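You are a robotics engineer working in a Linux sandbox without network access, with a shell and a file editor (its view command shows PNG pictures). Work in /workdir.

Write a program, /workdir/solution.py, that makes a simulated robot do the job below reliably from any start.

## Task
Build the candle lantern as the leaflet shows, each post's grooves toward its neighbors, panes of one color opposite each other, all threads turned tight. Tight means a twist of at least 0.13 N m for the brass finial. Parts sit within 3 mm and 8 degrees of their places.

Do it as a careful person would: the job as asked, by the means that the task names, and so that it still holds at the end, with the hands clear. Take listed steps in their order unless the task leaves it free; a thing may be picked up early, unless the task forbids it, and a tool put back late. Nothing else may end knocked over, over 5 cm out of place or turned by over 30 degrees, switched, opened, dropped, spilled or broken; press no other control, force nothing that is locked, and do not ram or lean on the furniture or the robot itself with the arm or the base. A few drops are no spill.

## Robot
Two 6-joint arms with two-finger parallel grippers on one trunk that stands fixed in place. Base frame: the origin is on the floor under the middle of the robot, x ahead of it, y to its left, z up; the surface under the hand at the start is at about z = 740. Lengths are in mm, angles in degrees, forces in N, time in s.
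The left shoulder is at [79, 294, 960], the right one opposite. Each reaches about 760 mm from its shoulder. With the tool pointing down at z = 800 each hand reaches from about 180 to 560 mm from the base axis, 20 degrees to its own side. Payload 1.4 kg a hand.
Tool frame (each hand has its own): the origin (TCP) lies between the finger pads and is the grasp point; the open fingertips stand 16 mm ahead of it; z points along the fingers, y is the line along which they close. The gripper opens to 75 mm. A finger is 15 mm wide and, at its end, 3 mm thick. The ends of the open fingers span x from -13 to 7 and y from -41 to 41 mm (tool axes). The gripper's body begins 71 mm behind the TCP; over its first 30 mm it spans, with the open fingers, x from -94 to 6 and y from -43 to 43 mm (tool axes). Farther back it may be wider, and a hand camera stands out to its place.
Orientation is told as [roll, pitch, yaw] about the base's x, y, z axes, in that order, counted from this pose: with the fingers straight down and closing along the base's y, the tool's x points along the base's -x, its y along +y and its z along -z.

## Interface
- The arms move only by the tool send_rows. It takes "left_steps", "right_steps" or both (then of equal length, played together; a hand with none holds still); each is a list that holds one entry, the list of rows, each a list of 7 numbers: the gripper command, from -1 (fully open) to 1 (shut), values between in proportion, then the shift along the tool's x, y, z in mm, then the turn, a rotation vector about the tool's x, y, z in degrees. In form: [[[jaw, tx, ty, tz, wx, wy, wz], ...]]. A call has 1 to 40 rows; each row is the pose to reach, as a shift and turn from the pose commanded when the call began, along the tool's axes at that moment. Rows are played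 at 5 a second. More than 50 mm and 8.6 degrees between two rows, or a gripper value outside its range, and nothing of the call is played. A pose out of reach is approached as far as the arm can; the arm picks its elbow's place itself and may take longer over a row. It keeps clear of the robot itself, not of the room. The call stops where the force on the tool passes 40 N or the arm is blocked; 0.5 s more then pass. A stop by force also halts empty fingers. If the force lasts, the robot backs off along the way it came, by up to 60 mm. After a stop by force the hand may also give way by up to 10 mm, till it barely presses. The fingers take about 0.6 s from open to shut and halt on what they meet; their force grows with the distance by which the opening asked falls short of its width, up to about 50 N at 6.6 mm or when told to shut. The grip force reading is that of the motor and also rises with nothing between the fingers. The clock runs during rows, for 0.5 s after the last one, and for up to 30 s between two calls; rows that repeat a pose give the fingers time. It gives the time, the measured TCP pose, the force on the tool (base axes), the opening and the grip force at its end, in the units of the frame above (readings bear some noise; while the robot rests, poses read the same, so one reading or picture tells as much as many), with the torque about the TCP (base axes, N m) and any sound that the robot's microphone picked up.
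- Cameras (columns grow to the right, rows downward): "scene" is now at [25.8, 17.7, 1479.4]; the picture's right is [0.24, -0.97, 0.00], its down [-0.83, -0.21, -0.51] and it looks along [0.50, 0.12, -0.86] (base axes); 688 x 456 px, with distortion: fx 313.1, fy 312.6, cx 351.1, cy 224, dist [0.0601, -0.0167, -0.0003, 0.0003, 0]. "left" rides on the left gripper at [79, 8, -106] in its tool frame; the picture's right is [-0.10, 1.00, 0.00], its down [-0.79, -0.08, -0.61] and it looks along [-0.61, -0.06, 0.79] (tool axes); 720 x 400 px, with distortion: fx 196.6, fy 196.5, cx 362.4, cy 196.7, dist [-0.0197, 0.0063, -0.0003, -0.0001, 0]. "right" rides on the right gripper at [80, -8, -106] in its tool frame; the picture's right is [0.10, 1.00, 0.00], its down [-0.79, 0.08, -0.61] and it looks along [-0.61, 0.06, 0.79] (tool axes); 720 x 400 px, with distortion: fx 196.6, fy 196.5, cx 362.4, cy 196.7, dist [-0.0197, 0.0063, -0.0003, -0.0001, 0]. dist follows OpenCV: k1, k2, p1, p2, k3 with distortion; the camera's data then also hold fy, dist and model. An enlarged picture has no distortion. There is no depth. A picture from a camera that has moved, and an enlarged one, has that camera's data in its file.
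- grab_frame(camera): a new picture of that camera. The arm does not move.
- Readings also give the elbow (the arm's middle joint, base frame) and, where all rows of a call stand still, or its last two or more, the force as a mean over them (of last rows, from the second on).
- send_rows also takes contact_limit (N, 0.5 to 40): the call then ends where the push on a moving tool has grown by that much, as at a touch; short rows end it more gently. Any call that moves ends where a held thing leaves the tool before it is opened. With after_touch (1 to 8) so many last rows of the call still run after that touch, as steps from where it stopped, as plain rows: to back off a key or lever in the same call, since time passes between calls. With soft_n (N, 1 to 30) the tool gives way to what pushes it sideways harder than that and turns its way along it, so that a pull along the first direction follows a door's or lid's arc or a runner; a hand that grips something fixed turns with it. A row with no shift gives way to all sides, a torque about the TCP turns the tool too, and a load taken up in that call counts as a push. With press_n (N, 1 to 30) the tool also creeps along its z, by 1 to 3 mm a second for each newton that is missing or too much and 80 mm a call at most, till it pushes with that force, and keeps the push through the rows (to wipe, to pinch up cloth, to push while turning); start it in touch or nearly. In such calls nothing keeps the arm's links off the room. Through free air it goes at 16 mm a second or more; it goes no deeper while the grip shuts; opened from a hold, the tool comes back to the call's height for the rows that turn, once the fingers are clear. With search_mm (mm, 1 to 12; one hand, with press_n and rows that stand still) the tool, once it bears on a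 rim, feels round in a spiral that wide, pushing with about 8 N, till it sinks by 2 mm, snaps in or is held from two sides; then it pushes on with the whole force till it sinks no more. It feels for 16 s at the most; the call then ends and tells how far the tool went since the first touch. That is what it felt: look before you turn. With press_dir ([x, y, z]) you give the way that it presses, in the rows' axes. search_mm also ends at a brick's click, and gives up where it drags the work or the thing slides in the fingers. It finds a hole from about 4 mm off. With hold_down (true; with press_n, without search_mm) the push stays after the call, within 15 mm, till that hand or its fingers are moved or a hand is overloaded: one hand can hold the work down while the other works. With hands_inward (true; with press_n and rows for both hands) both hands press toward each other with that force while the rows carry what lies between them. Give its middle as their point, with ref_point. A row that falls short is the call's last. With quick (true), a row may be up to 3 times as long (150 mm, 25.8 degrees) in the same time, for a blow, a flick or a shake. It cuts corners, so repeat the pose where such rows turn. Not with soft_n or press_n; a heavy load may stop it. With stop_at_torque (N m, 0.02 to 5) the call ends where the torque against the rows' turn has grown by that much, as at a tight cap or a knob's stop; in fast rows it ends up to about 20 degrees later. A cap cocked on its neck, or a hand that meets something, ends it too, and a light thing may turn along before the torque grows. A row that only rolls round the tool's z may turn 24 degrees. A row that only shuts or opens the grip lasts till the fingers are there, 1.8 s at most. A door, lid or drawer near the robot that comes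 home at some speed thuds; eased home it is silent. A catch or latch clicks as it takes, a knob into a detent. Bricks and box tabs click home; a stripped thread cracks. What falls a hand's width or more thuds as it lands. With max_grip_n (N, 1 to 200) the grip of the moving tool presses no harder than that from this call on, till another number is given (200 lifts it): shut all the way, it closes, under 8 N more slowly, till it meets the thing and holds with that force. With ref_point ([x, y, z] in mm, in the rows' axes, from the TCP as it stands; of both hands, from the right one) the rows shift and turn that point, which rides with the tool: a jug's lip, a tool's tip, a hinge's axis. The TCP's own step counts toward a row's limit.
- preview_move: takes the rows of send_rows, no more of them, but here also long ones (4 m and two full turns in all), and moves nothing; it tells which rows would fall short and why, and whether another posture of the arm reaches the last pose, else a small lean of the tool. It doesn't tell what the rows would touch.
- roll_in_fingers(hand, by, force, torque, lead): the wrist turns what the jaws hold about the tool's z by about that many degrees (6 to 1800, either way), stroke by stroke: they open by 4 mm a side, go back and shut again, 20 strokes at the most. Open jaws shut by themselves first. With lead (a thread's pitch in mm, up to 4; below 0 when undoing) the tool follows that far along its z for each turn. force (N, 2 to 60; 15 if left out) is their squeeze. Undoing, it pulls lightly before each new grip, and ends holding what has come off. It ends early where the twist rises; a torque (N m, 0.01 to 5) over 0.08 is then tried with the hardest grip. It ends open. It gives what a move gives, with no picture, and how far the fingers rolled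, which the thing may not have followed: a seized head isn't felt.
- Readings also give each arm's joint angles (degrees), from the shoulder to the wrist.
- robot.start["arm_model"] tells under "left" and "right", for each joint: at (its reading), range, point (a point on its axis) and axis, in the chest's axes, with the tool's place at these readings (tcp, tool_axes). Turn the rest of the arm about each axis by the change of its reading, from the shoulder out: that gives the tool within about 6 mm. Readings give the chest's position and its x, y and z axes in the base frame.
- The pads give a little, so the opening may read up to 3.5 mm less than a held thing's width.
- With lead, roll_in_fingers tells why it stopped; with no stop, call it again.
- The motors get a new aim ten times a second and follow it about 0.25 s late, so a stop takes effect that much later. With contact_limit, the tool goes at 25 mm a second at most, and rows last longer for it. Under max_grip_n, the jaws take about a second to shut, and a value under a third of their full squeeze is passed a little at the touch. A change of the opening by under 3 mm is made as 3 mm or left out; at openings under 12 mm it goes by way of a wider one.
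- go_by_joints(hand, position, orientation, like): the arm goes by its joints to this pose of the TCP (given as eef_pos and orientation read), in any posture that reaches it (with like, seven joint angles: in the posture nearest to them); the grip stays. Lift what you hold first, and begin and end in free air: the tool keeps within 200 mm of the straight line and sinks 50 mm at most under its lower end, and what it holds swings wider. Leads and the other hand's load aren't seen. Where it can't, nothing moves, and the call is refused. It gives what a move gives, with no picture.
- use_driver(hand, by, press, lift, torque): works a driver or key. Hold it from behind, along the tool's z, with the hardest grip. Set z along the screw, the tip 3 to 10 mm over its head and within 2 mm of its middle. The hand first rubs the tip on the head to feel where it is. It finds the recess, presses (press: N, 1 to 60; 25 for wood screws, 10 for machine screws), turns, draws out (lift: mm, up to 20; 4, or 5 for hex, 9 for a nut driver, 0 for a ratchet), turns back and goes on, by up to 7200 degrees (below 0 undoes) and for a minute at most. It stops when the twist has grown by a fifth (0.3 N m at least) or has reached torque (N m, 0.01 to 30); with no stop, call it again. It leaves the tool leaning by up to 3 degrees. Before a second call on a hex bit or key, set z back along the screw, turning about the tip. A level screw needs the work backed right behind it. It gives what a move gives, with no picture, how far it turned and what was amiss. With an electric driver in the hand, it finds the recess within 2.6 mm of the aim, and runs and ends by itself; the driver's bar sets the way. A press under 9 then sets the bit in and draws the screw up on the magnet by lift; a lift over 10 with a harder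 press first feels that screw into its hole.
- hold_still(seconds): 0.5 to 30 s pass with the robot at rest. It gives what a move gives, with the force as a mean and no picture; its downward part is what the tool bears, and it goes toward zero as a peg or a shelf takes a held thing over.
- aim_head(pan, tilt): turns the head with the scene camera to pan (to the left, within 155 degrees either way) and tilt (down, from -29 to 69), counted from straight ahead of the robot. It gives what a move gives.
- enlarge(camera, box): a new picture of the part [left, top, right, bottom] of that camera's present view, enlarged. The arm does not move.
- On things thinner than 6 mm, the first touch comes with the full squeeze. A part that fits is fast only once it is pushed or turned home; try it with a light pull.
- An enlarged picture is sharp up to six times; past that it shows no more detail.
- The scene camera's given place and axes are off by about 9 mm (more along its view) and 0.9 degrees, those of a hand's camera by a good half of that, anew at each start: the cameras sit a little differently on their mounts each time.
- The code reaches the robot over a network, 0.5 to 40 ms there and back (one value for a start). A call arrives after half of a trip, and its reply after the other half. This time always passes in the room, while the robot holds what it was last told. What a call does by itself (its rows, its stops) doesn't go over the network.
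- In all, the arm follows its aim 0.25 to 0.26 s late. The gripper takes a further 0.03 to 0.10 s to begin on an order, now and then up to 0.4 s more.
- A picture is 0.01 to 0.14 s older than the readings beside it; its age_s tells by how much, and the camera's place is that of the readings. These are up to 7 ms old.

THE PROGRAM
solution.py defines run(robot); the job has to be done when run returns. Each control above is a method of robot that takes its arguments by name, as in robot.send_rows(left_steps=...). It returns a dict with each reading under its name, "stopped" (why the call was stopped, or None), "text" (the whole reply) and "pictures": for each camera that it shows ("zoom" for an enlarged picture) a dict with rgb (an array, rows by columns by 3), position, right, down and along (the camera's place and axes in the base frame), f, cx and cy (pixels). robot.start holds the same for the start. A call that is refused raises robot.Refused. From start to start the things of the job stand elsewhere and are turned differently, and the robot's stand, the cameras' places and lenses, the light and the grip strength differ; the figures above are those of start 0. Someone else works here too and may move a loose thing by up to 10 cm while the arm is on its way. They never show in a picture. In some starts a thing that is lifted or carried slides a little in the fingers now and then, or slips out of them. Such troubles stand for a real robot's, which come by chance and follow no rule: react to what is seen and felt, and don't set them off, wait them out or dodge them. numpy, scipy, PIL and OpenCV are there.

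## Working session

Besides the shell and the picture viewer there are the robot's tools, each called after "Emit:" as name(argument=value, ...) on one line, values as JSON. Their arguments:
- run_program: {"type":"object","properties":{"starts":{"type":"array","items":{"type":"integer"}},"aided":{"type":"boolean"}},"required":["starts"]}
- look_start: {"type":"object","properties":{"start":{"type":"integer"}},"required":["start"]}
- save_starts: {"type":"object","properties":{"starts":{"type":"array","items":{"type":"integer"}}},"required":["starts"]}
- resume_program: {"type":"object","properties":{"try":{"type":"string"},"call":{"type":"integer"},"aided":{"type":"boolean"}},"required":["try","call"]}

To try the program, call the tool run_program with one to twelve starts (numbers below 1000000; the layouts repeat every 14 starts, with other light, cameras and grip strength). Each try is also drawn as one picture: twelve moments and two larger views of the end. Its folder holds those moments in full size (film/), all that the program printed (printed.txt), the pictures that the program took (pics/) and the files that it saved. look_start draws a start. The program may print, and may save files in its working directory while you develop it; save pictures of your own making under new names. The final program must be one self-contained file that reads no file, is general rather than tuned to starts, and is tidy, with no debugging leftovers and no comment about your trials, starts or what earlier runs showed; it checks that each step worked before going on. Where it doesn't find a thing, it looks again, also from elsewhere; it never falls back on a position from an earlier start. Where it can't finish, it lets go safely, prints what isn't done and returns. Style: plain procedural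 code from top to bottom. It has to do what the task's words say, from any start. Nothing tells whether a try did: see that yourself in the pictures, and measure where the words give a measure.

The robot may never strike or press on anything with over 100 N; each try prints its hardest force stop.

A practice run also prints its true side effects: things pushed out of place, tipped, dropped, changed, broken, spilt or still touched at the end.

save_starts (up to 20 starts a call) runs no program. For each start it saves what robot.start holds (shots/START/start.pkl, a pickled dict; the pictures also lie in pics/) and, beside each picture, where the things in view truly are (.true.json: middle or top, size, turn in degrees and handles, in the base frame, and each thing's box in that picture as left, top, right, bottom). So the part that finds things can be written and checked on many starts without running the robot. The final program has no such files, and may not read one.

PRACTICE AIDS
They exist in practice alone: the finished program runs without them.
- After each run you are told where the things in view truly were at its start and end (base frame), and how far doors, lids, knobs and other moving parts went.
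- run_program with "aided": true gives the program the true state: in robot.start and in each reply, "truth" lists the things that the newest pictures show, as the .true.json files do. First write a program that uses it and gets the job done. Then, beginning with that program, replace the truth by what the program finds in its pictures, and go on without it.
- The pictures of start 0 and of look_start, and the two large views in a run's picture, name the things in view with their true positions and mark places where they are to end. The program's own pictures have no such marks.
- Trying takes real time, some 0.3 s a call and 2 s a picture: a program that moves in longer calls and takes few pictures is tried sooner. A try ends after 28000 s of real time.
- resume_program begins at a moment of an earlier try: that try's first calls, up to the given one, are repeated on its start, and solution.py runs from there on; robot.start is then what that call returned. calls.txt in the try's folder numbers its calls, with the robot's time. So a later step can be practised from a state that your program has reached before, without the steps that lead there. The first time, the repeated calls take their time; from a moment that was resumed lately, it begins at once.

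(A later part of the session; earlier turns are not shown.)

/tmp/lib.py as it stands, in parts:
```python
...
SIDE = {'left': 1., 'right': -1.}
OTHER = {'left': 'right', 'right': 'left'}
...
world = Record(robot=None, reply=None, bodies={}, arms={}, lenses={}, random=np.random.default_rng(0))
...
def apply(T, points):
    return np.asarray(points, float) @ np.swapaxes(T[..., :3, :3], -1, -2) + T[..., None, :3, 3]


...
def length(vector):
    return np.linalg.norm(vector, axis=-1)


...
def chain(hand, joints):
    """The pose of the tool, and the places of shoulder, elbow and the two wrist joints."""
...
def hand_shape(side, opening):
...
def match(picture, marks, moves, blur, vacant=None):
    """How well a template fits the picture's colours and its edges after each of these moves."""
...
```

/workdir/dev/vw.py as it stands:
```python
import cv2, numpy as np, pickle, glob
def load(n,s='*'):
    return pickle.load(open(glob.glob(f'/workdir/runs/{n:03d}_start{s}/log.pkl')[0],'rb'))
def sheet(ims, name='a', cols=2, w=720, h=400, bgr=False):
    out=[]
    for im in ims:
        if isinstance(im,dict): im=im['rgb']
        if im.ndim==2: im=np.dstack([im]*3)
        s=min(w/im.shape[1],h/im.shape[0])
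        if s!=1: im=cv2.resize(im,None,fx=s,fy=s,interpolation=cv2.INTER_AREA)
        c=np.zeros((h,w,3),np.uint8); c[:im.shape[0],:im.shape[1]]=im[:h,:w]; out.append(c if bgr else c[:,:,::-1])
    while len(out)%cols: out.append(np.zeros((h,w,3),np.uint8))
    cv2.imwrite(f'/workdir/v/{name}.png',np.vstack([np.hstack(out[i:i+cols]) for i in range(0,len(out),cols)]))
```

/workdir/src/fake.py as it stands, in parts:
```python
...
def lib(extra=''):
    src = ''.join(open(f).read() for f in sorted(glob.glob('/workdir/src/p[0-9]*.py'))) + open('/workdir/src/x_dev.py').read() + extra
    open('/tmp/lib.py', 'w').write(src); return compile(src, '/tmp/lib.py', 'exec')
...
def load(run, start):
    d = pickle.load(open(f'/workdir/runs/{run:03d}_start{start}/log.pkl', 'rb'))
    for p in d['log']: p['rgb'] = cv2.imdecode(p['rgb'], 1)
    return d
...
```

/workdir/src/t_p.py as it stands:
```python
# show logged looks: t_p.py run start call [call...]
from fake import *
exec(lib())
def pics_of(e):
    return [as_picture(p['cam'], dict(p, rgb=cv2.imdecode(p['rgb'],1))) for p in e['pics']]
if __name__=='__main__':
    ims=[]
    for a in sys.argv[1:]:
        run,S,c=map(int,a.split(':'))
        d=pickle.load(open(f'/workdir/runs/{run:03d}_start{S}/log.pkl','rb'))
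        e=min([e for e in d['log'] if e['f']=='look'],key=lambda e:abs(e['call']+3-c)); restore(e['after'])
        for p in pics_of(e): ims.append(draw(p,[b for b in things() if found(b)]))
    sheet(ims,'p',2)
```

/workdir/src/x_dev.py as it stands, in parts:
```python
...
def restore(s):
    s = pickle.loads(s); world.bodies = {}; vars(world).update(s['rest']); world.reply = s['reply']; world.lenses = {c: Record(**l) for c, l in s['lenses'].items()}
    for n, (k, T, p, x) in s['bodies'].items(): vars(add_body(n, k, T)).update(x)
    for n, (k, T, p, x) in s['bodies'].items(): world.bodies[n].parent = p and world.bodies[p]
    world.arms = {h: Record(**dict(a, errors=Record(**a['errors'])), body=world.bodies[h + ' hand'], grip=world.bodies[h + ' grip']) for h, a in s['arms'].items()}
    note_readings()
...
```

```bash
cd /workdir/src; python3 t_p.py 26:57:743 26:57:749; cd ../runs; grep -c "watch" 026_start*/trace.txt | tr '\n' ' '; grep -h "watch" 026_start*/trace.txt | awk '{d=$6; if (d>340) n++; t++} END {print n, t}'; grep -h "meet the\|out of reach" 026_start*/trace.txt | grep -o "(row [0-9]*: [a-z' ]*" | sed 's/row [0-9]*//' | sort | uniq -c; grep -n -B6 -A6 -m1 "TROUBLE" 026_start67/trace.txt | cut -c1-330
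```

```text
026_start56/trace.txt:19 026_start57/trace.txt:26 026_start58/trace.txt:15 026_start59/trace.txt:19 026_start60/trace.txt:5 026_start61/trace.txt:1 026_start62/trace.txt:12 026_start63/trace.txt:19 026_start64/trace.txt:7 026_start65/trace.txt:21 026_start67/trace.txt:28 026_start68/trace.txt:14 5 186
      1 (: joint 
     55 (: the arm would meet the other arm
321- 819 1043s    STOP in row 6 touch  [ 0.4  0.5 -0.1]
322- 819 1043s   feel_way left 1.3 [ 0.4  0.5 -0.1]
323- 823 1044s   look r n3 finial 0 0.82/105 base 0.95/221 drift 1.0/0.1 off 0.1 slide [-0.2  1.6  1.4 -0.5 -0.3 -0.7] miss [-0.1  0.1 -0.   0.4  0.1  0. ]
324- 824 1046s   feel_way left 0.0 [0.6 0.2 1.8]
325- 830 1049s   look r n3 base 0.93/219 finial 0 0.80/176 drift 1.2/0.1 off 0.7 at [-50.1 -50.  154.4   0.1   0.9  75. ]
326- 830 1049s carry finial 2 right tilt 15 cost 1.9 to [  50.   -50.   154.5   -0.    -0.  -105. ] real 1209
327: 830 1049s   travel TROUBLE no free way for the left arm
328- 830 1049s   take TROUBLE no free way for the left arm
329- 830 1049s   carry TROUBLE no free way for the left arm
330- 830 1049s regroup
331- 841 1069s carry finial 3 right tilt 15 cost 1.9 to [ 50.  -50.  154.5   0.    0.  -15. ] real 1227
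332- 846 1078s   look r n2 finial 3 0.65/211 drift 0.5/0.0 off 1.6 at [ 536.4 -317.8  740.     0.    -0.  -150. ]
333- 848 1080s   feel_way left 0.0 [0.3 0.3 0.7]
```

View /workdir/v/p.png

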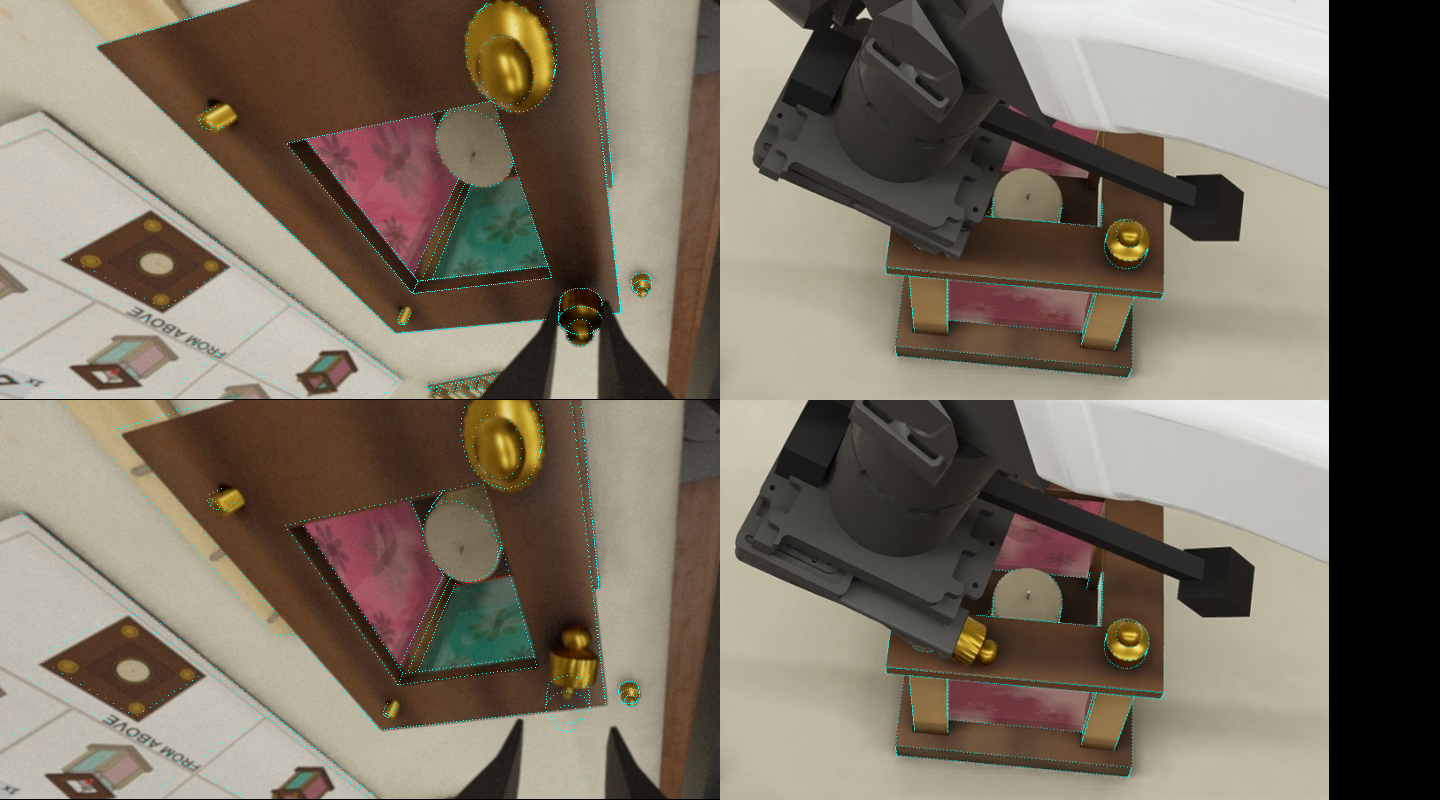

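```bash
cd /workdir/src; cat > t_v.py <<'E'
from fake import *
import re
exec(lib())
def parts(h,q):
    T,P=chain(h,q); return T,P
def seg(a,b,c,d):
    s=np.linspace(0,1,40)[:,None]; return length((a+(b-a)*s)[:,None]-(c+(d-c)*s)).min()
seen=set()
for S in (60,65,67,62,57,68):
    d=pickle.load(open(f'/workdir/runs/026_start{S}/log.pkl','rb'))
    L=open(f'/workdir/runs/026_start{S}/trace.txt').read().splitlines()
    for l in L:
        m=re.match(r' *(\d+) .*ASTRAY \[.*?\] \[(.*?)\] \[(.*?)\] \[.(left|right) hand out.*meet the other',l)
        if not m: continue
        c=int(m[1]); h=m[4]; q=np.array(m[3].split(),float); o=OTHER[h]
        e=[e for e in d['log'] if e['call']<=c][-1]; restore(e['after'] if e['f']=='look' else e['state']); qo=world.arms[o].readings
        key=(S,h,tuple((q/4).round()))
        if key in seen or e['f']!='look': continue
        seen.add(key)
        T,P=chain(h,q); U,Q=chain(o,qo); A=apply(T,hand_shape(SIDE[h],40).skin); B=apply(U,hand_shape(SIDE[o],40).skin)
        dd,ii=cKDTree(B).query(A); k=dd.argmin()
        N=['up','fore','wr','hand']; p=list(P)+[T[:3,3]]; r=list(Q)+[U[:3,3]]
        ds=sorted((round(seg(p[i],p[i+1],r[j],r[j+1])),N[i],N[j]) for i in range(4) for j in range(4))[:3]
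        hb=[(round(cKDTree(X).query(np.linspace(w[i],w[i+1],30))[0].min()),n+N[i]) for X,w,n in ((A,r,'hand-'),(B,p,'ohand-')) for i in range(3)]
        print(S,c,h,'hand-hand %.0f'%dd[k],hand_shape(SIDE[h],40).skin[k],hand_shape(SIDE[o],40).skin[ii[k]],ds,sorted(hb)[:2])
E
python3 t_v.py; grep -h "joint " ../runs/026_start*/trace.txt | head -2 | cut -c1-400
```

```text
60 343 right hand-hand 47 [ -54.3  -47.8 -160. ] [-94. -44. -56.] [(131, 'hand', 'hand'), (164, 'wr', 'hand'), (205, 'hand', 'wr')] [(96, 'ohand-wr'), (136, 'ohand-fore')]
60 347 left hand-hand 55 [-67.4 -44.  -56. ] [-31.9 -44.  -63.2] [(139, 'hand', 'hand'), (195, 'wr', 'hand'), (198, 'fore', 'hand')] [(116, 'ohand-wr'), (122, 'ohand-fore')]
65 994 right hand-hand 43 [ -47.7  -49.6 -140. ] [-94. -44. -56.] [(160, 'hand', 'hand'), (182, 'wr', 'hand'), (204, 'wr', 'fore')] [(96, 'ohand-wr'), (137, 'ohand-fore')]
65 998 left hand-hand 44 [-94. -44. -56.] [ -47.7  -49.6 -140. ] [(160, 'hand', 'hand'), (188, 'hand', 'wr'), (202, 'fore', 'wr')] [(100, 'hand-wr'), (142, 'ohand-wr')]
65 1322 right hand-hand 40 [-94.  -44.  -62.4] [ -6.  -22.5  16. ] [(148, 'hand', 'hand'), (156, 'wr', 'hand'), (180, 'fore', 'fore')] [(93, 'ohand-wr'), (115, 'ohand-fore')]
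65 1324 left hand-hand 63 [-30.  -28.9 -14.5] [ 102.  -22. -107.] [(174, 'hand', 'hand'), (216, 'fore', 'fore'), (216, 'fore', 'wr')] [(170, 'ohand-fore'), (171, 'hand-wr')]
67 936 left hand-hand 50 [ -64.3  -45.1 -184. ] [-94.  44. -56.] [(166, 'hand', 'hand'), (175, 'wr', 'hand'), (198, 'fore', 'hand')] [(99, 'ohand-wr'), (116, 'ohand-fore')]
67 940 right hand-hand 65 [-94.  44. -56.] [ -46.  -50. -200.] [(172, 'hand', 'hand'), (181, 'hand', 'wr'), (202, 'hand', 'fore')] [(113, 'hand-wr'), (117, 'hand-fore')]
67 965 left hand-hand 49 [ -73.4  -40.9 -184. ] [-94.  44. -56.] [(156, 'hand', 'hand'), (163, 'wr', 'hand'), (202, 'fore', 'hand')] [(99, 'ohand-wr'), (115, 'ohand-fore')]
67 970 right hand-hand 84 [-94.  44. -56.] [ -39.3  -48.2 -184. ] [(172, 'hand', 'hand'), (187, 'hand', 'wr'), (227, 'hand', 'fore')] [(132, 'hand-wr'), (144, 'hand-fore')]
67 997 left hand-hand 42 [-94.  -44.  -62.4] [-6.  22.5 16. ] [(153, 'hand', 'hand'), (165, 'wr', 'hand'), (205, 'fore', 'hand')] [(98, 'ohand-wr'), (117, 'ohand-fore')]
67 1002 right hand-hand 89 [-94.  44. -56.] [ -27.7  -45.1 -176. ] [(170, 'hand', 'hand'), (195, 'hand', 'wr'), (236, 'hand', 'fore')] [(137, 'hand-wr'), (150, 'hand-fore')]
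67 1058 left hand-hand 47 [ -86.9  -27.4 -172. ] [-94.  44. -56.] [(157, 'hand', 'hand'), (168, 'wr', 'hand'), (209, 'fore', 'hand')] [(97, 'ohand-wr'), (121, 'ohand-fore')]
67 1063 right hand-hand 107 [-94.  44. -56.] [ -21.   -43.3 -172. ] [(181, 'hand', 'hand'), (212, 'hand', 'wr'), (254, 'hand', 'fore')] [(155, 'hand-wr'), (171, 'hand-fore')]
67 1090 left hand-hand 47 [ -71.   -43.3 -176. ] [-94.  44. -56.] [(168, 'hand', 'hand'), (175, 'wr', 'hand'), (203, 'fore', 'hand')] [(98, 'ohand-wr'), (116, 'ohand-fore')]
67 1123 left hand-hand 44 [-94. -43. -90.] [-29.4  28.7 -14. ] [(148, 'hand', 'hand'), (156, 'wr', 'hand'), (200, 'fore', 'hand')] [(97, 'ohand-wr'), (118, 'ohand-fore')]
67 1125 right hand-hand 91 [-94.  44. -56.] [ -21.   -43.3 -176. ] [(167, 'hand', 'hand'), (184, 'hand', 'wr'), (226, 'hand', 'fore')] [(140, 'hand-wr'), (153, 'hand-fore')]
67 1152 left hand-hand 48 [ -86.9  -27.4 -200. ] [-94.  44. -56.] [(149, 'hand', 'hand'), (152, 'wr', 'hand'), (190, 'fore', 'hand')] [(99, 'ohand-wr'), (107, 'ohand-fore')]
  45   56s    STOP None ['left hand out of reach, approached as far as the arm can: row 9 (row 9: joint 4 at its end (1 is at the shoulder); short by 10.0 mm and 1.0 degrees)'] [-0.4 -0.8 -1.6]
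```

```bash
cd /workdir/runs/026_start68; sed -n 360,376p calls.txt | cut -c1-200; cd /workdir/src; python3 t_p.py 26:68:344 26:68:359 26:68:364
```

```text
360 431.7 s send_rows
361 434.0 s send_rows
362 435.0 s hold_still
363 435.0 s enlarge
364 435.0 s enlarge
365 437.3 s send_rows
366 438.5 s send_rows
367 440.7 s send_rows
368 443.1 s send_rows
369 447.5 s send_rows
370 455.4 s send_rows
371 456.4 s hold_still
372 456.5 s enlarge
373 456.8 s enlarge
374 457.0 s enlarge
375 457.3 s enlarge
376 457.5 s enlarge
```

View /workdir/v/p.png

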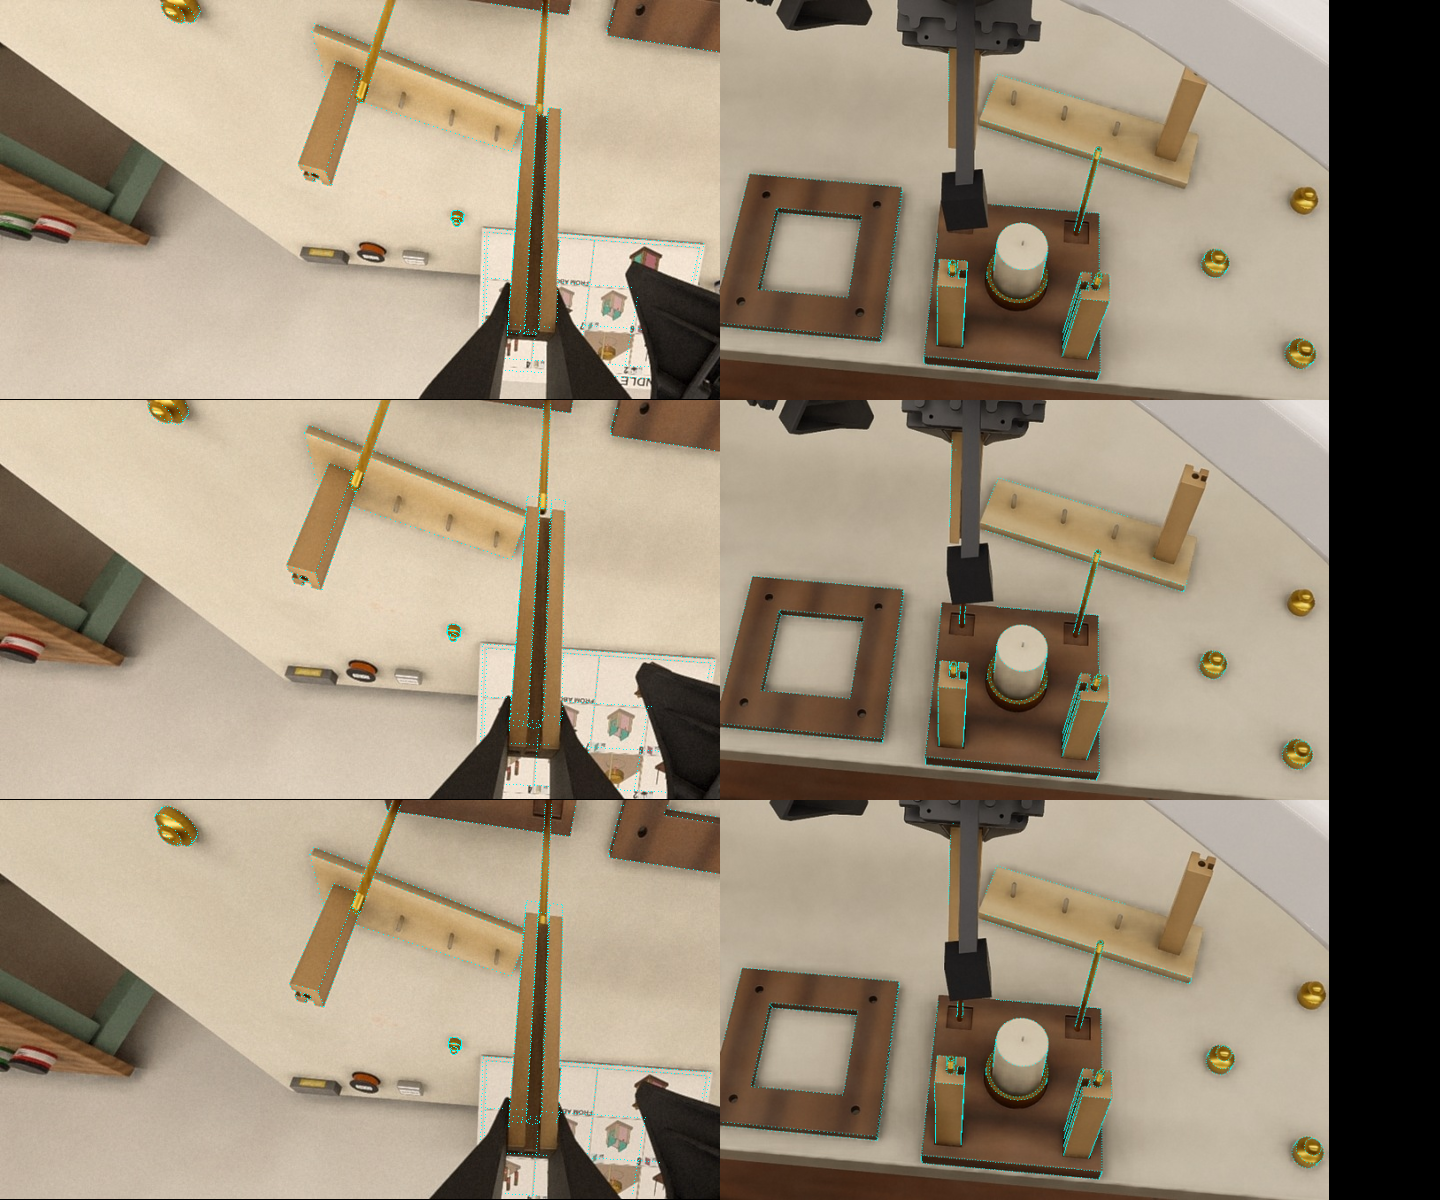

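```bash
cd /workdir; wc -l src/*.py; ls src
```

```text
    22 src/e_prev.py
    15 src/e_settle.py
    21 src/e_survey.py
    28 src/e_turn.py
     7 src/ed.py
    47 src/fake.py
   217 src/p1_kin.py
   216 src/p2_shapes.py
   271 src/p3_move.py
   300 src/p4_see.py
   269 src/p5_find.py
    92 src/p6_cal.py
   129 src/p7_plan.py
   262 src/p8_act.py
    90 src/p8z_turn.py
   247 src/p9_job.py
     7 src/plan_view.py
    33 src/t_a.py
    26 src/t_b.py
    56 src/t_c.py
    59 src/t_c2.py
    56 src/t_c3.py
    18 src/t_d.py
    11 src/t_e.py
     4 src/t_f.py
    21 src/t_g.py
    13 src/t_h.py
     9 src/t_i.py
    13 src/t_j.py
    17 src/t_k.py
    27 src/t_l.py
    20 src/t_m.py
    30 src/t_n.py
    11 src/t_o.py
    13 src/t_p.py
    15 src/t_q.py
    14 src/t_r.py
    19 src/t_s.py
    22 src/t_t.py
     4 src/t_u.py
    25 src/t_v.py
   102 src/x_dev.py
  2878 total
e_prev.py
e_settle.py
e_survey.py
e_turn.py
ed.py
fake.py
mk.sh
p1_kin.py
p2_shapes.py
p3_move.py
p4_see.py
p5_find.py
p6_cal.py
p7_plan.py
p8_act.py
p8z_turn.py
p9_job.py
plan_view.py
rs.sh
t_a.py
t_b.py
t_c.py
t_c2.py
t_c3.py
t_d.py
t_e.py
t_f.py
t_g.py
t_h.py
t_i.py
t_j.py
t_k.py
t_l.py
t_m.py
t_n.py
t_o.py
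t_p.py
t_q.py
t_r.py
t_s.py
t_t.py
t_u.py
t_v.py
x_dev.py
```

```bash
cd /workdir/src; cat p0*.py p1_kin.py p2_shapes.py
```

```text
"""Builds the candle lantern.

The program keeps a small model of the table: each thing has a shape and a pose, and the poses are fitted to the
edges and colours in the pictures. Both arms are first calibrated against that model. Each part is then taken,
lined up with its place under the eyes of the hand cameras, set in by feel and checked.
Lengths are in mm, angles in degrees, forces in N. A pose is a 4 x 4 matrix.
"""
from functools import lru_cache
from types import SimpleNamespace as Record

import cv2
import numpy as np
from scipy.optimize import least_squares
from scipy.sparse.csgraph import dijkstra
from scipy.spatial import ConvexHull, cKDTree
from scipy.spatial.transform import Rotation

TABLE = 740.
PEDESTAL = np.array([162., 450., 862.])
SIDE = {'left': 1., 'right': -1.}
OTHER = {'left': 'right', 'right': 'left'}
JOINT_LOW = np.array([-148., -88., 20., -88., 2., -118.])
JOINT_HIGH = np.array([173., 118., 175., 88., 178., 118.])
# The usual size and the spread of an arm's errors, in the order of arm_errors.
ERROR_MEAN, ERROR_SPREAD = np.array([
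    (0, 1), (.4, .7), (-.3, .9), (1, 2.5), (0, 2.2), (0, 2.5), (0, 15), (0, 10), (-1, 4), (0, .3), (-.95, .4), (0, .2),
    (0, 3), (0, 5), (0, 7), (0, .5), (0, .4), (0, .4),
    (0, .01), (.04, .02), (.1, .1), (.23, .2), (.12, .2), (0, .01), (0, .01), (.02, .03), (0, .02), (.17, .12), (.24, .15), (0, .01)]).T
UP = np.array([0., 0., 1.])
FINGERS_DOWN = np.diag([-1., 1., -1.])

world = Record(robot=None, reply=None, bodies={}, arms={}, lenses={}, random=np.random.default_rng(0))


class Trouble(Exception):
    """A step did not go as planned."""


# ---------------------------------------------------------------- poses

def rotation(vector):
    vector = np.asarray(vector, float)
    matrices = Rotation.from_rotvec(vector.reshape(-1, 3), degrees=True).as_matrix()
    return matrices.reshape(vector.shape[:-1] + (3, 3))


def about(axis, angle):
    return rotation(np.asarray(angle, float)[..., None] * axis)


def pose(position=(0, 0, 0), axes=np.eye(3)):
    position = np.asarray(position, float)
    T = np.zeros(np.broadcast_shapes(position.shape[:-1], axes.shape[:-2]) + (4, 4))
    T[..., :3, :3], T[..., :3, 3], T[..., 3, 3] = axes, position, 1
    return T


def upright(position=(0, 0, 0), yaw=0.):
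    return pose(position, about(UP, yaw))


def tool(position, yaw=0., tilt=0.):
    """A hand whose fingers point down, swung by tilt toward the direction yaw."""
    return pose(position, about(UP, yaw) @ about([0, -1, 0], tilt) @ FINGERS_DOWN)


def raised(T, height):
    return pose(np.asarray(height, float)[..., None] * UP) @ T


def inverse(T):
    return np.linalg.inv(T)


def apply(T, points):
    return np.asarray(points, float) @ np.swapaxes(T[..., :3, :3], -1, -2) + T[..., None, :3, 3]


def from_six(six):
    six = np.asarray(six, float)
    return pose(six[..., :3], rotation(six[..., 3:]))


def to_six(T):
    turn = Rotation.from_matrix(T[..., :3, :3].reshape(-1, 3, 3)).as_rotvec(degrees=True)
    return np.concatenate([T[..., :3, 3], turn.reshape(T.shape[:-2] + (3,))], -1)


def length(vector):
    return np.linalg.norm(vector, axis=-1)


def piecewise(function, items, size):
    """A function of many items, worked out in parts to spare memory."""
    return np.concatenate([function(items[i:i + size]) for i in range(0, max(len(items), 1), size)])


def wrap(angle, period=360.):
    return (angle + period / 2) % period - period / 2


def yaw_of(T):
    return np.degrees(np.arctan2(T[..., 1, 0] - T[..., 0, 1], T[..., 0, 0] + T[..., 1, 1]))


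def lean_of(T):
    return np.degrees(np.arccos(np.clip(T[..., 2, 2], -1, 1)))


def bearing(vector):
    return np.degrees(np.arctan2(vector[..., 1], vector[..., 0]))


def between(A, B, step, turn=7.):
    """Poses along the straight way from A to B, without A."""
    six = to_six(inverse(A) @ B)
    count = int(np.ceil(max(length(six[:3]) / step, length(six[3:]) / turn, 1e-6)))
    return A @ from_six(np.arange(1, count + 1)[:, None] / count * six)


# ---------------------------------------------------------------- arms

def shoulder(hand):
    return np.array([60., 300. * SIDE[hand], 960.])


def arm_plane(azimuth):
    """The normal of the arm's plane, and a function for the direction in it at an angle from the vertical."""
    ahead = about(UP, azimuth)
    return ahead[..., 1], lambda a: np.sin(np.radians(a))[..., None] * ahead[..., 0] + np.cos(np.radians(a))[..., None] * UP


def chain(hand, joints):
    """The pose of the tool, and the places of shoulder, elbow and the two wrist joints."""
    side = SIDE[hand]
    q = np.moveaxis(np.asarray(joints, float), -1, 0)
    normal, way = arm_plane(-side * q[0])
    root = shoulder(hand) + 20 * way(90.)
    elbow = root + 264 * way(q[1])
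    bend = elbow + 245 * way(q[1] + q[2]) + 60 * way(q[1] + q[2] - 90)
    pitch = q[1] + q[2] + q[3]
    wrist = bend + 74 * way(pitch)
    axes = about(side * way(pitch - 90), q[4] - 90) @ np.stack([-way(pitch - 90), normal, way(pitch)], -1)
    axes = axes @ about(UP, -side * q[5])
    return pose(wrist + axes @ [44, 0, 166.6], axes), np.stack([root, elbow, bend, wrist], -2)


def solve_joints(hand, T):
    """The joint angles for a pose of the tool; not a number where it is out of reach."""
    side = SIDE[hand]
    x, z = T[..., :3, 0], T[..., :3, 2]
    wrist = T[..., :3, 3] - 44 * x - 166.6 * z - shoulder(hand)
    azimuth = bearing(wrist)
    normal, way = arm_plane(azimuth)
    pitch = wrap(np.degrees(np.arctan2((z * way(90.)).sum(-1), z[..., 2])) - 108) + 108
    bend = wrist - 20 * way(90.) - 74 * way(pitch)
    forearm = np.hypot(245, 60)
    cosine = (length(bend) ** 2 - 264 ** 2 - forearm ** 2) / (2 * 264 * forearm)
    fold = np.arccos(np.where(np.abs(cosine) <= 1, cosine, np.nan))
    q1 = np.degrees(np.arctan2((bend * way(90.)).sum(-1), bend[..., 2])
                    - np.arctan2(forearm * np.sin(fold), 264 + forearm * cosine))
    q2 = np.degrees(fold + np.arctan2(60, 245))
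    q4 = 90 + side * np.degrees(np.arcsin(np.clip((z * normal).sum(-1), -1, 1)))
    back = -way(pitch - 90)
    q5 = -side * np.degrees(np.arctan2((np.cross(back, x) * z).sum(-1), (back * x).sum(-1)))
    return np.stack([-side * azimuth, q1, q2, pitch - q1 - q2, q4, q5], -1)


def arm_errors(hand, errors):
    """What sets an arm's true pose apart from its readings: joint offsets, its root's pose, droop and camera mount."""
    root = pose(shoulder(hand)) @ from_six(errors[6:12]) @ pose(-shoulder(hand))
    return Record(values=errors, offsets=errors[:6], root=root, mount=from_six(errors[12:18]), stretch=errors[18:24], play=errors[24:])


def deviation(hand, joints, errors):
    """By how much the true joint angles exceed the readings: the arm's weight bends the joints and takes up their play."""
    T, points = chain(hand, joints)
    _, way = arm_plane(-SIDE[hand] * joints[..., 0])
    weight = T[..., :3, :] @ (-30, 0, -110, 1)
    root, elbow, bend, far = np.moveaxis((np.concatenate([points[..., :3, :], weight[..., None, :]], -2) * way(90.)[..., None, :]).sum(-1), -1, 0)
    sideways = SIDE[hand] * (np.cross(UP, weight - points[..., 3, :]) * way(joints[..., 1:4].sum(-1) - 90)).sum(-1)
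    moments = np.stack([0 * far, far + .8 * bend + elbow - 2.8 * root, far + .8 * bend - 1.8 * elbow, far - bend, sideways, 0 * far], -1) / 100
    return errors.offsets + errors.stretch * moments + errors.play * np.tanh(5 * moments)


def true_joints(hand, readings, errors):
    joints = readings + errors.offsets
    for _ in range(3):
        joints = readings + deviation(hand, joints, errors)
    return joints


def joints_for(hand, T):
    """The true joint angles that bring the tool to a true pose."""
    return solve_joints(hand, inverse(world.arms[hand].errors.root) @ T)


def tool_at(hand, joints):
    return world.arms[hand].errors.root @ chain(hand, joints)[0]


def slack(hand, joints):
    """How far the joints are from their limits and the wrist from the shoulder's axis; negative out of reach."""
    both = np.stack([joints, joints - world.arms[hand].errors.offsets])
    upper, fore, pitch = np.moveaxis(np.radians(np.cumsum(joints[..., 1:4], -1)), -1, 0)
    wrist = 20 + 264 * np.sin(upper) + 245 * np.sin(fore) - 60 * np.cos(fore) + 74 * np.sin(pitch)
    return np.nan_to_num(np.minimum(np.minimum(both - JOINT_LOW, JOINT_HIGH - both).min((0, -1)), (wrist - 90) / 4), nan=-99.)


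def arm_balls(hand, joints):
    """The middles of balls of radius BALL that cover the arm from the shoulder to the wrist."""
    points = apply(world.arms[hand].errors.root, chain(hand, joints)[1])
    share = np.linspace(0, 1, 6, endpoint=False)[:, None]
    links = [points[..., i:i + 1, :] * (1 - share) + points[..., i + 1:i + 2, :] * share for i in (0, 1)]
    return np.concatenate(links + [points[..., 2:, :]], -2)


# ---------------------------------------------------------------- shapes
# A shape has convex solids (for hiding, colour and clearance) and the edges that show in pictures.

BALL = 52.
CORNERS = np.array([(1, 1), (-1, 1), (-1, -1), (1, -1)])
BASE_TOP, POCKET_FLOOR, RECESS_FLOOR, ROD_TOP, ROD_PITCH = 20., 15., 16., 159., 50.
POST_HEIGHT, PANE_HEIGHT, FRAME_HEIGHT, CUP_FLOOR = 124., 119., 10., 3.
HOLDER_TOP, RACK_FLOOR, RACK_TOP = 12., 8., 28.
PEGS, SLOTS = (-75, -25, 25, 75), (-67.5, -22.5, 22.5, 67.5)


def rectangle(half_x, half_y, x=0., y=0.):
    return CORNERS * (half_x, half_y) + (x, y)


def circle(radius, x=0., y=0., count=12):
    angle = np.arange(count) * 2 * np.pi / count
    return np.column_stack([x + radius * np.cos(angle), y + radius * np.sin(angle)])


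def at_height(outline, z):
    return np.column_stack([outline, np.full(len(outline), z)])


def prism(outline, low, high):
    return np.vstack([at_height(outline, low), at_height(outline, high)])


def rim(outline, z):
    points = at_height(outline, z)
    return list(zip(points, np.roll(points, -1, 0)))


def ring(radius, z, x=0., y=0.):
    return rim(circle(radius, x, y, int(16 + 4 * radius)), z)


def cage(outline, low, high, bevel=.4):
    low, high = low + bevel, high - bevel
    return rim(outline, low) + rim(outline, high) + list(zip(at_height(outline, low), at_height(outline, high)))


def line_points(lines, spacing=1.):
    """Points along lines, and the direction of the line at each."""
    points, ways = [np.zeros((0, 3))], [np.zeros((0, 3))]
    for start, end in np.array(lines, float):
        count = max(int(length(end - start) / spacing), 1)
        points.append(start + (end - start) * (np.arange(count)[:, None] + .5) / count)
        ways.append(np.tile((end - start) / length(end - start), (count, 1)))
    return np.vstack(points), np.vstack(ways)


def faces_of(corners):
    """The planes of a convex solid, as rows of normal and offset."""
    planes = ConvexHull(corners).equations
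    return planes[np.unique(planes.round(4) + 0., axis=0, return_index=True)[1]]


def skin_of(corners, spacing=7.):
    """Points spread over a convex solid."""
    points = []
    for a, b, c in corners[ConvexHull(corners).simplices]:
        count = int(np.ceil(max(length(a - b), length(b - c), length(c - a)) / spacing * 1.5))
        i, j = np.array([(i, j) for i in range(count + 1) for j in range(count + 1 - i)]).T / count
        points.append(a + i[:, None] * (b - a) + j[:, None] * (c - a))
    points = np.vstack(points)
    return points[np.unique((points // spacing).astype(int), axis=0, return_index=True)[1]]


def shape(colour, solids, lines=(), tubes=(), balls=()):
    """Tubes are upright, as x, y, low, high and radius; balls lie on the axis, as height and radius."""
    outer = [prism(circle(r, x, y), low, high) for x, y, low, high, r in tubes]
    solids = [np.asarray(solid, float) for solid in solids] + outer
    corners = np.vstack(solids)
    low, high = corners.min(0), corners.max(0)
    skins = [skin_of(solid) for solid in solids]
    points, ways = line_points(lines) if len(lines) else (np.zeros((0, 3)),) * 2
    box = prism(rectangle(*(high - low)[:2] / 2, *(high + low)[:2] / 2), low[2], high[2])
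    return Record(colour=colour, solids=solids, faces=[faces_of(solid) for solid in solids], skin=np.vstack(skins),
                  paint=np.vstack(skins[:max(len(solids) - len(outer), 1)]), points=points, ways=ways, tubes=tubes,
                  balls=balls, box=box, middle=(low + high) / 2, radius=length(high - low) / 2)


def base_shape():
    lines = cage(rectangle(69.8, 69.8), 0, BASE_TOP) + ring(26.1, BASE_TOP - .4)
    for x, y in CORNERS * ROD_PITCH:
        lines += rim(rectangle(10.85, 10.85, x, y), BASE_TOP - .4) + ring(1.5, ROD_TOP - .2, x, y)
    rods = [(x, y, BASE_TOP, ROD_TOP - 1, 2.25) for x, y in CORNERS * ROD_PITCH]
    return shape('walnut', [prism(rectangle(70, 70), 0, BASE_TOP)], lines, rods)


def frame_shape():
    lines = cage(rectangle(70, 70), 0, FRAME_HEIGHT) + cage(rectangle(38.2, 38.2), 0, FRAME_HEIGHT)
    for x, y in CORNERS * ROD_PITCH:
        lines += ring(3.45, FRAME_HEIGHT - .4, x, y)
    bars = [rectangle(70, 16, 0, 54 * s) for s in (1, -1)] + [rectangle(16, 70, 54 * s, 0) for s in (1, -1)]
    return shape('walnut', [prism(bar, 0, FRAME_HEIGHT) for bar in bars], lines)


def post_shape(low=0.):
    """The grooves are in the faces toward +x and +y. Edges are kept from the height low on."""
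    g, d = 3., 4.5
    outline = np.array([(-10, -10), (10, -10), (10, -g), (d, -g), (d, g), (10, g), (10, 10), (g, 10), (g, d), (-g, d),
                        (-g, 10), (-10, 10)])
    blocks = [rectangle((x + 10) / 2, (y + 10) / 2, (x - 10) / 2, (y - 10) / 2) for x, y in ((d, d), (10, -g), (-g, 10))]
    blocks.append(rectangle((10 - g) / 2, (10 - g) / 2, (10 + g) / 2, (10 + g) / 2))
    lines = cage(outline * .992, low, POST_HEIGHT)[len(outline) * (low > 0):] + ring(2.8, POST_HEIGHT)
    return shape('pine', [prism(block, low, POST_HEIGHT) for block in blocks], lines)


def block_shape(colour, blocks):
    return shape(colour, [prism(*block) for block in blocks], sum((cage(*block) for block in blocks), []))


def rack_shape():
    ridges = [(rectangle(55, 4.4, 0, y + 7.5 * s), RACK_FLOOR, RACK_TOP) for y in SLOTS for s in (1, -1)]
    return block_shape('pine', [(rectangle(55, 90), 0, RACK_FLOOR)] + ridges)


def leaflet_shape():
    """A leaning board; its origin lies under the dark square of its view from above."""
    def on_board(points):
        return apply(pose((-101, -26, 1), about([1, 0, 0], 54)), at_height(np.array(points, float), 0))

    lines = [((-203, v), (203, v)) for v in (7, 94, 181, 268)] + [((u, 94), (u, 268)) for u in (-101, 101)]
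    lines += [((u, 7), (u, 268)) for u in (-203, 0, 203)]
    for corners in (rectangle(210, 148.5, 0, 148.5), rectangle(35, 34.5, 101, 44)):
        lines += list(zip(corners, np.roll(corners, 1, 0)))
    board = on_board(rectangle(210, 148.5, 0, 148.5))
    form = shape('walnut', [np.vstack([board, board * (1, 1, 0)])], [on_board(line) for line in lines])
    form.paint = on_board(np.vstack([circle(radius, 101, 44, 24) for radius in (18, 24, 30)]))
    return form


@lru_cache
def hand_shape(side, opening):
    solids = [prism(rectangle(50, 43, -44), -90, -70), prism(circle(30, -44), -140, -90),
              prism(rectangle(14, 19, -81), -112, -90), prism(circle(50, -46), -200, -140),
              prism(rectangle(46, 9, 30, 5 * side), -132, -118), prism(rectangle(17, 14, 85, 8 * side), -141, -107)]
    for s in (1, -1):
        flip = np.array([1, s, 1])
        sections = [(16, -6, 5, 2.5), (-6, -20, 7, 5.5), (-40, -60, 8, 19), (-56, -94, 8, 24), (-71, -94, 8, 24)]
        slices = [at_height(np.array([(x, opening / 2 + y) for x in (low, high) for y in (0, thick)]), z) * flip
                  for z, low, high, thick in sections]
        solids += [np.vstack(slices[:2]), np.vstack(slices[1:3]), np.vstack(slices[2:])]
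    solids.append(prism(rectangle(50, opening / 2 + 1, -44), -71, -61))
    return shape('grey', solids)


SHAPES = {
    'base': base_shape(),
    'frame': frame_shape(),
    'post': post_shape(),
    'holder': block_shape('pine', [(rectangle(100, 28), 0, HOLDER_TOP)]),
    'rack': rack_shape(),
    'leaflet': leaflet_shape(),
    'pink pane': block_shape('pink', [(rectangle(44.5, 2.5), 0, PANE_HEIGHT)]),
    'teal pane': block_shape('teal', [(rectangle(44.5, 2.5), 0, PANE_HEIGHT)]),
    'cup': shape('brass', [], ring(24.7, .3) + ring(24.7, 18) + ring(22.4, 18), [(0, 0, 0, 18, 24.8)]),
    'candle': shape('ivory', [], ring(19.8, .3) + ring(19.7, 67.7), [(0, 0, 0, 68, 20)]),
    'finial': shape('brass', [], ring(10.6, .2) + ring(10.6, 12), [(0, 0, 0, 12, 10.7)], [(18.9, 6.3)]),
}
POST_HEAD = post_shape(POST_HEIGHT - 8)


# ---------------------------------------------------------------- the model of the table
# A body lies at the pose "local" in its parent: on the table, in a holder, in the lantern or in a hand.

NOWHERE = pose((0, 0, -1e4))


def add_body(name, kind, local, parent=None):
    world.bodies[name] = Record(name=name, kind=kind, shape=SHAPES.get(kind), local=local, parent=parent, tight=False)
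    return world.bodies[name]


def where(body):
    return body.local if body.parent is None else where(body.parent) @ body.local


def put(body, T):
    body.local = T if body.parent is None else inverse(where(body.parent)) @ T


def attach(body, parent):
    T = where(body)
    body.parent = parent
    put(body, T)


def lineage(body):
    return [] if body is None else [body] + lineage(body.parent)


def family(root):
    """A body with all that it carries."""
    return [b for b in world.bodies.values() if b.shape and any(a is root for a in lineage(b))]


def things(*kinds):
    return [b for b in world.bodies.values() if b.kind in (kinds or SHAPES)]


def spot(body):
    return where(body)[:3, 3]


def found(body):
    return spot(body)[2] > 0


def standing():
    """The things that are known to be on the table or on each other."""
    return [b for b in things() if found(b) and lineage(b)[-1].kind != 'hand']

cat: 'p0*.py': No such file or directory
```

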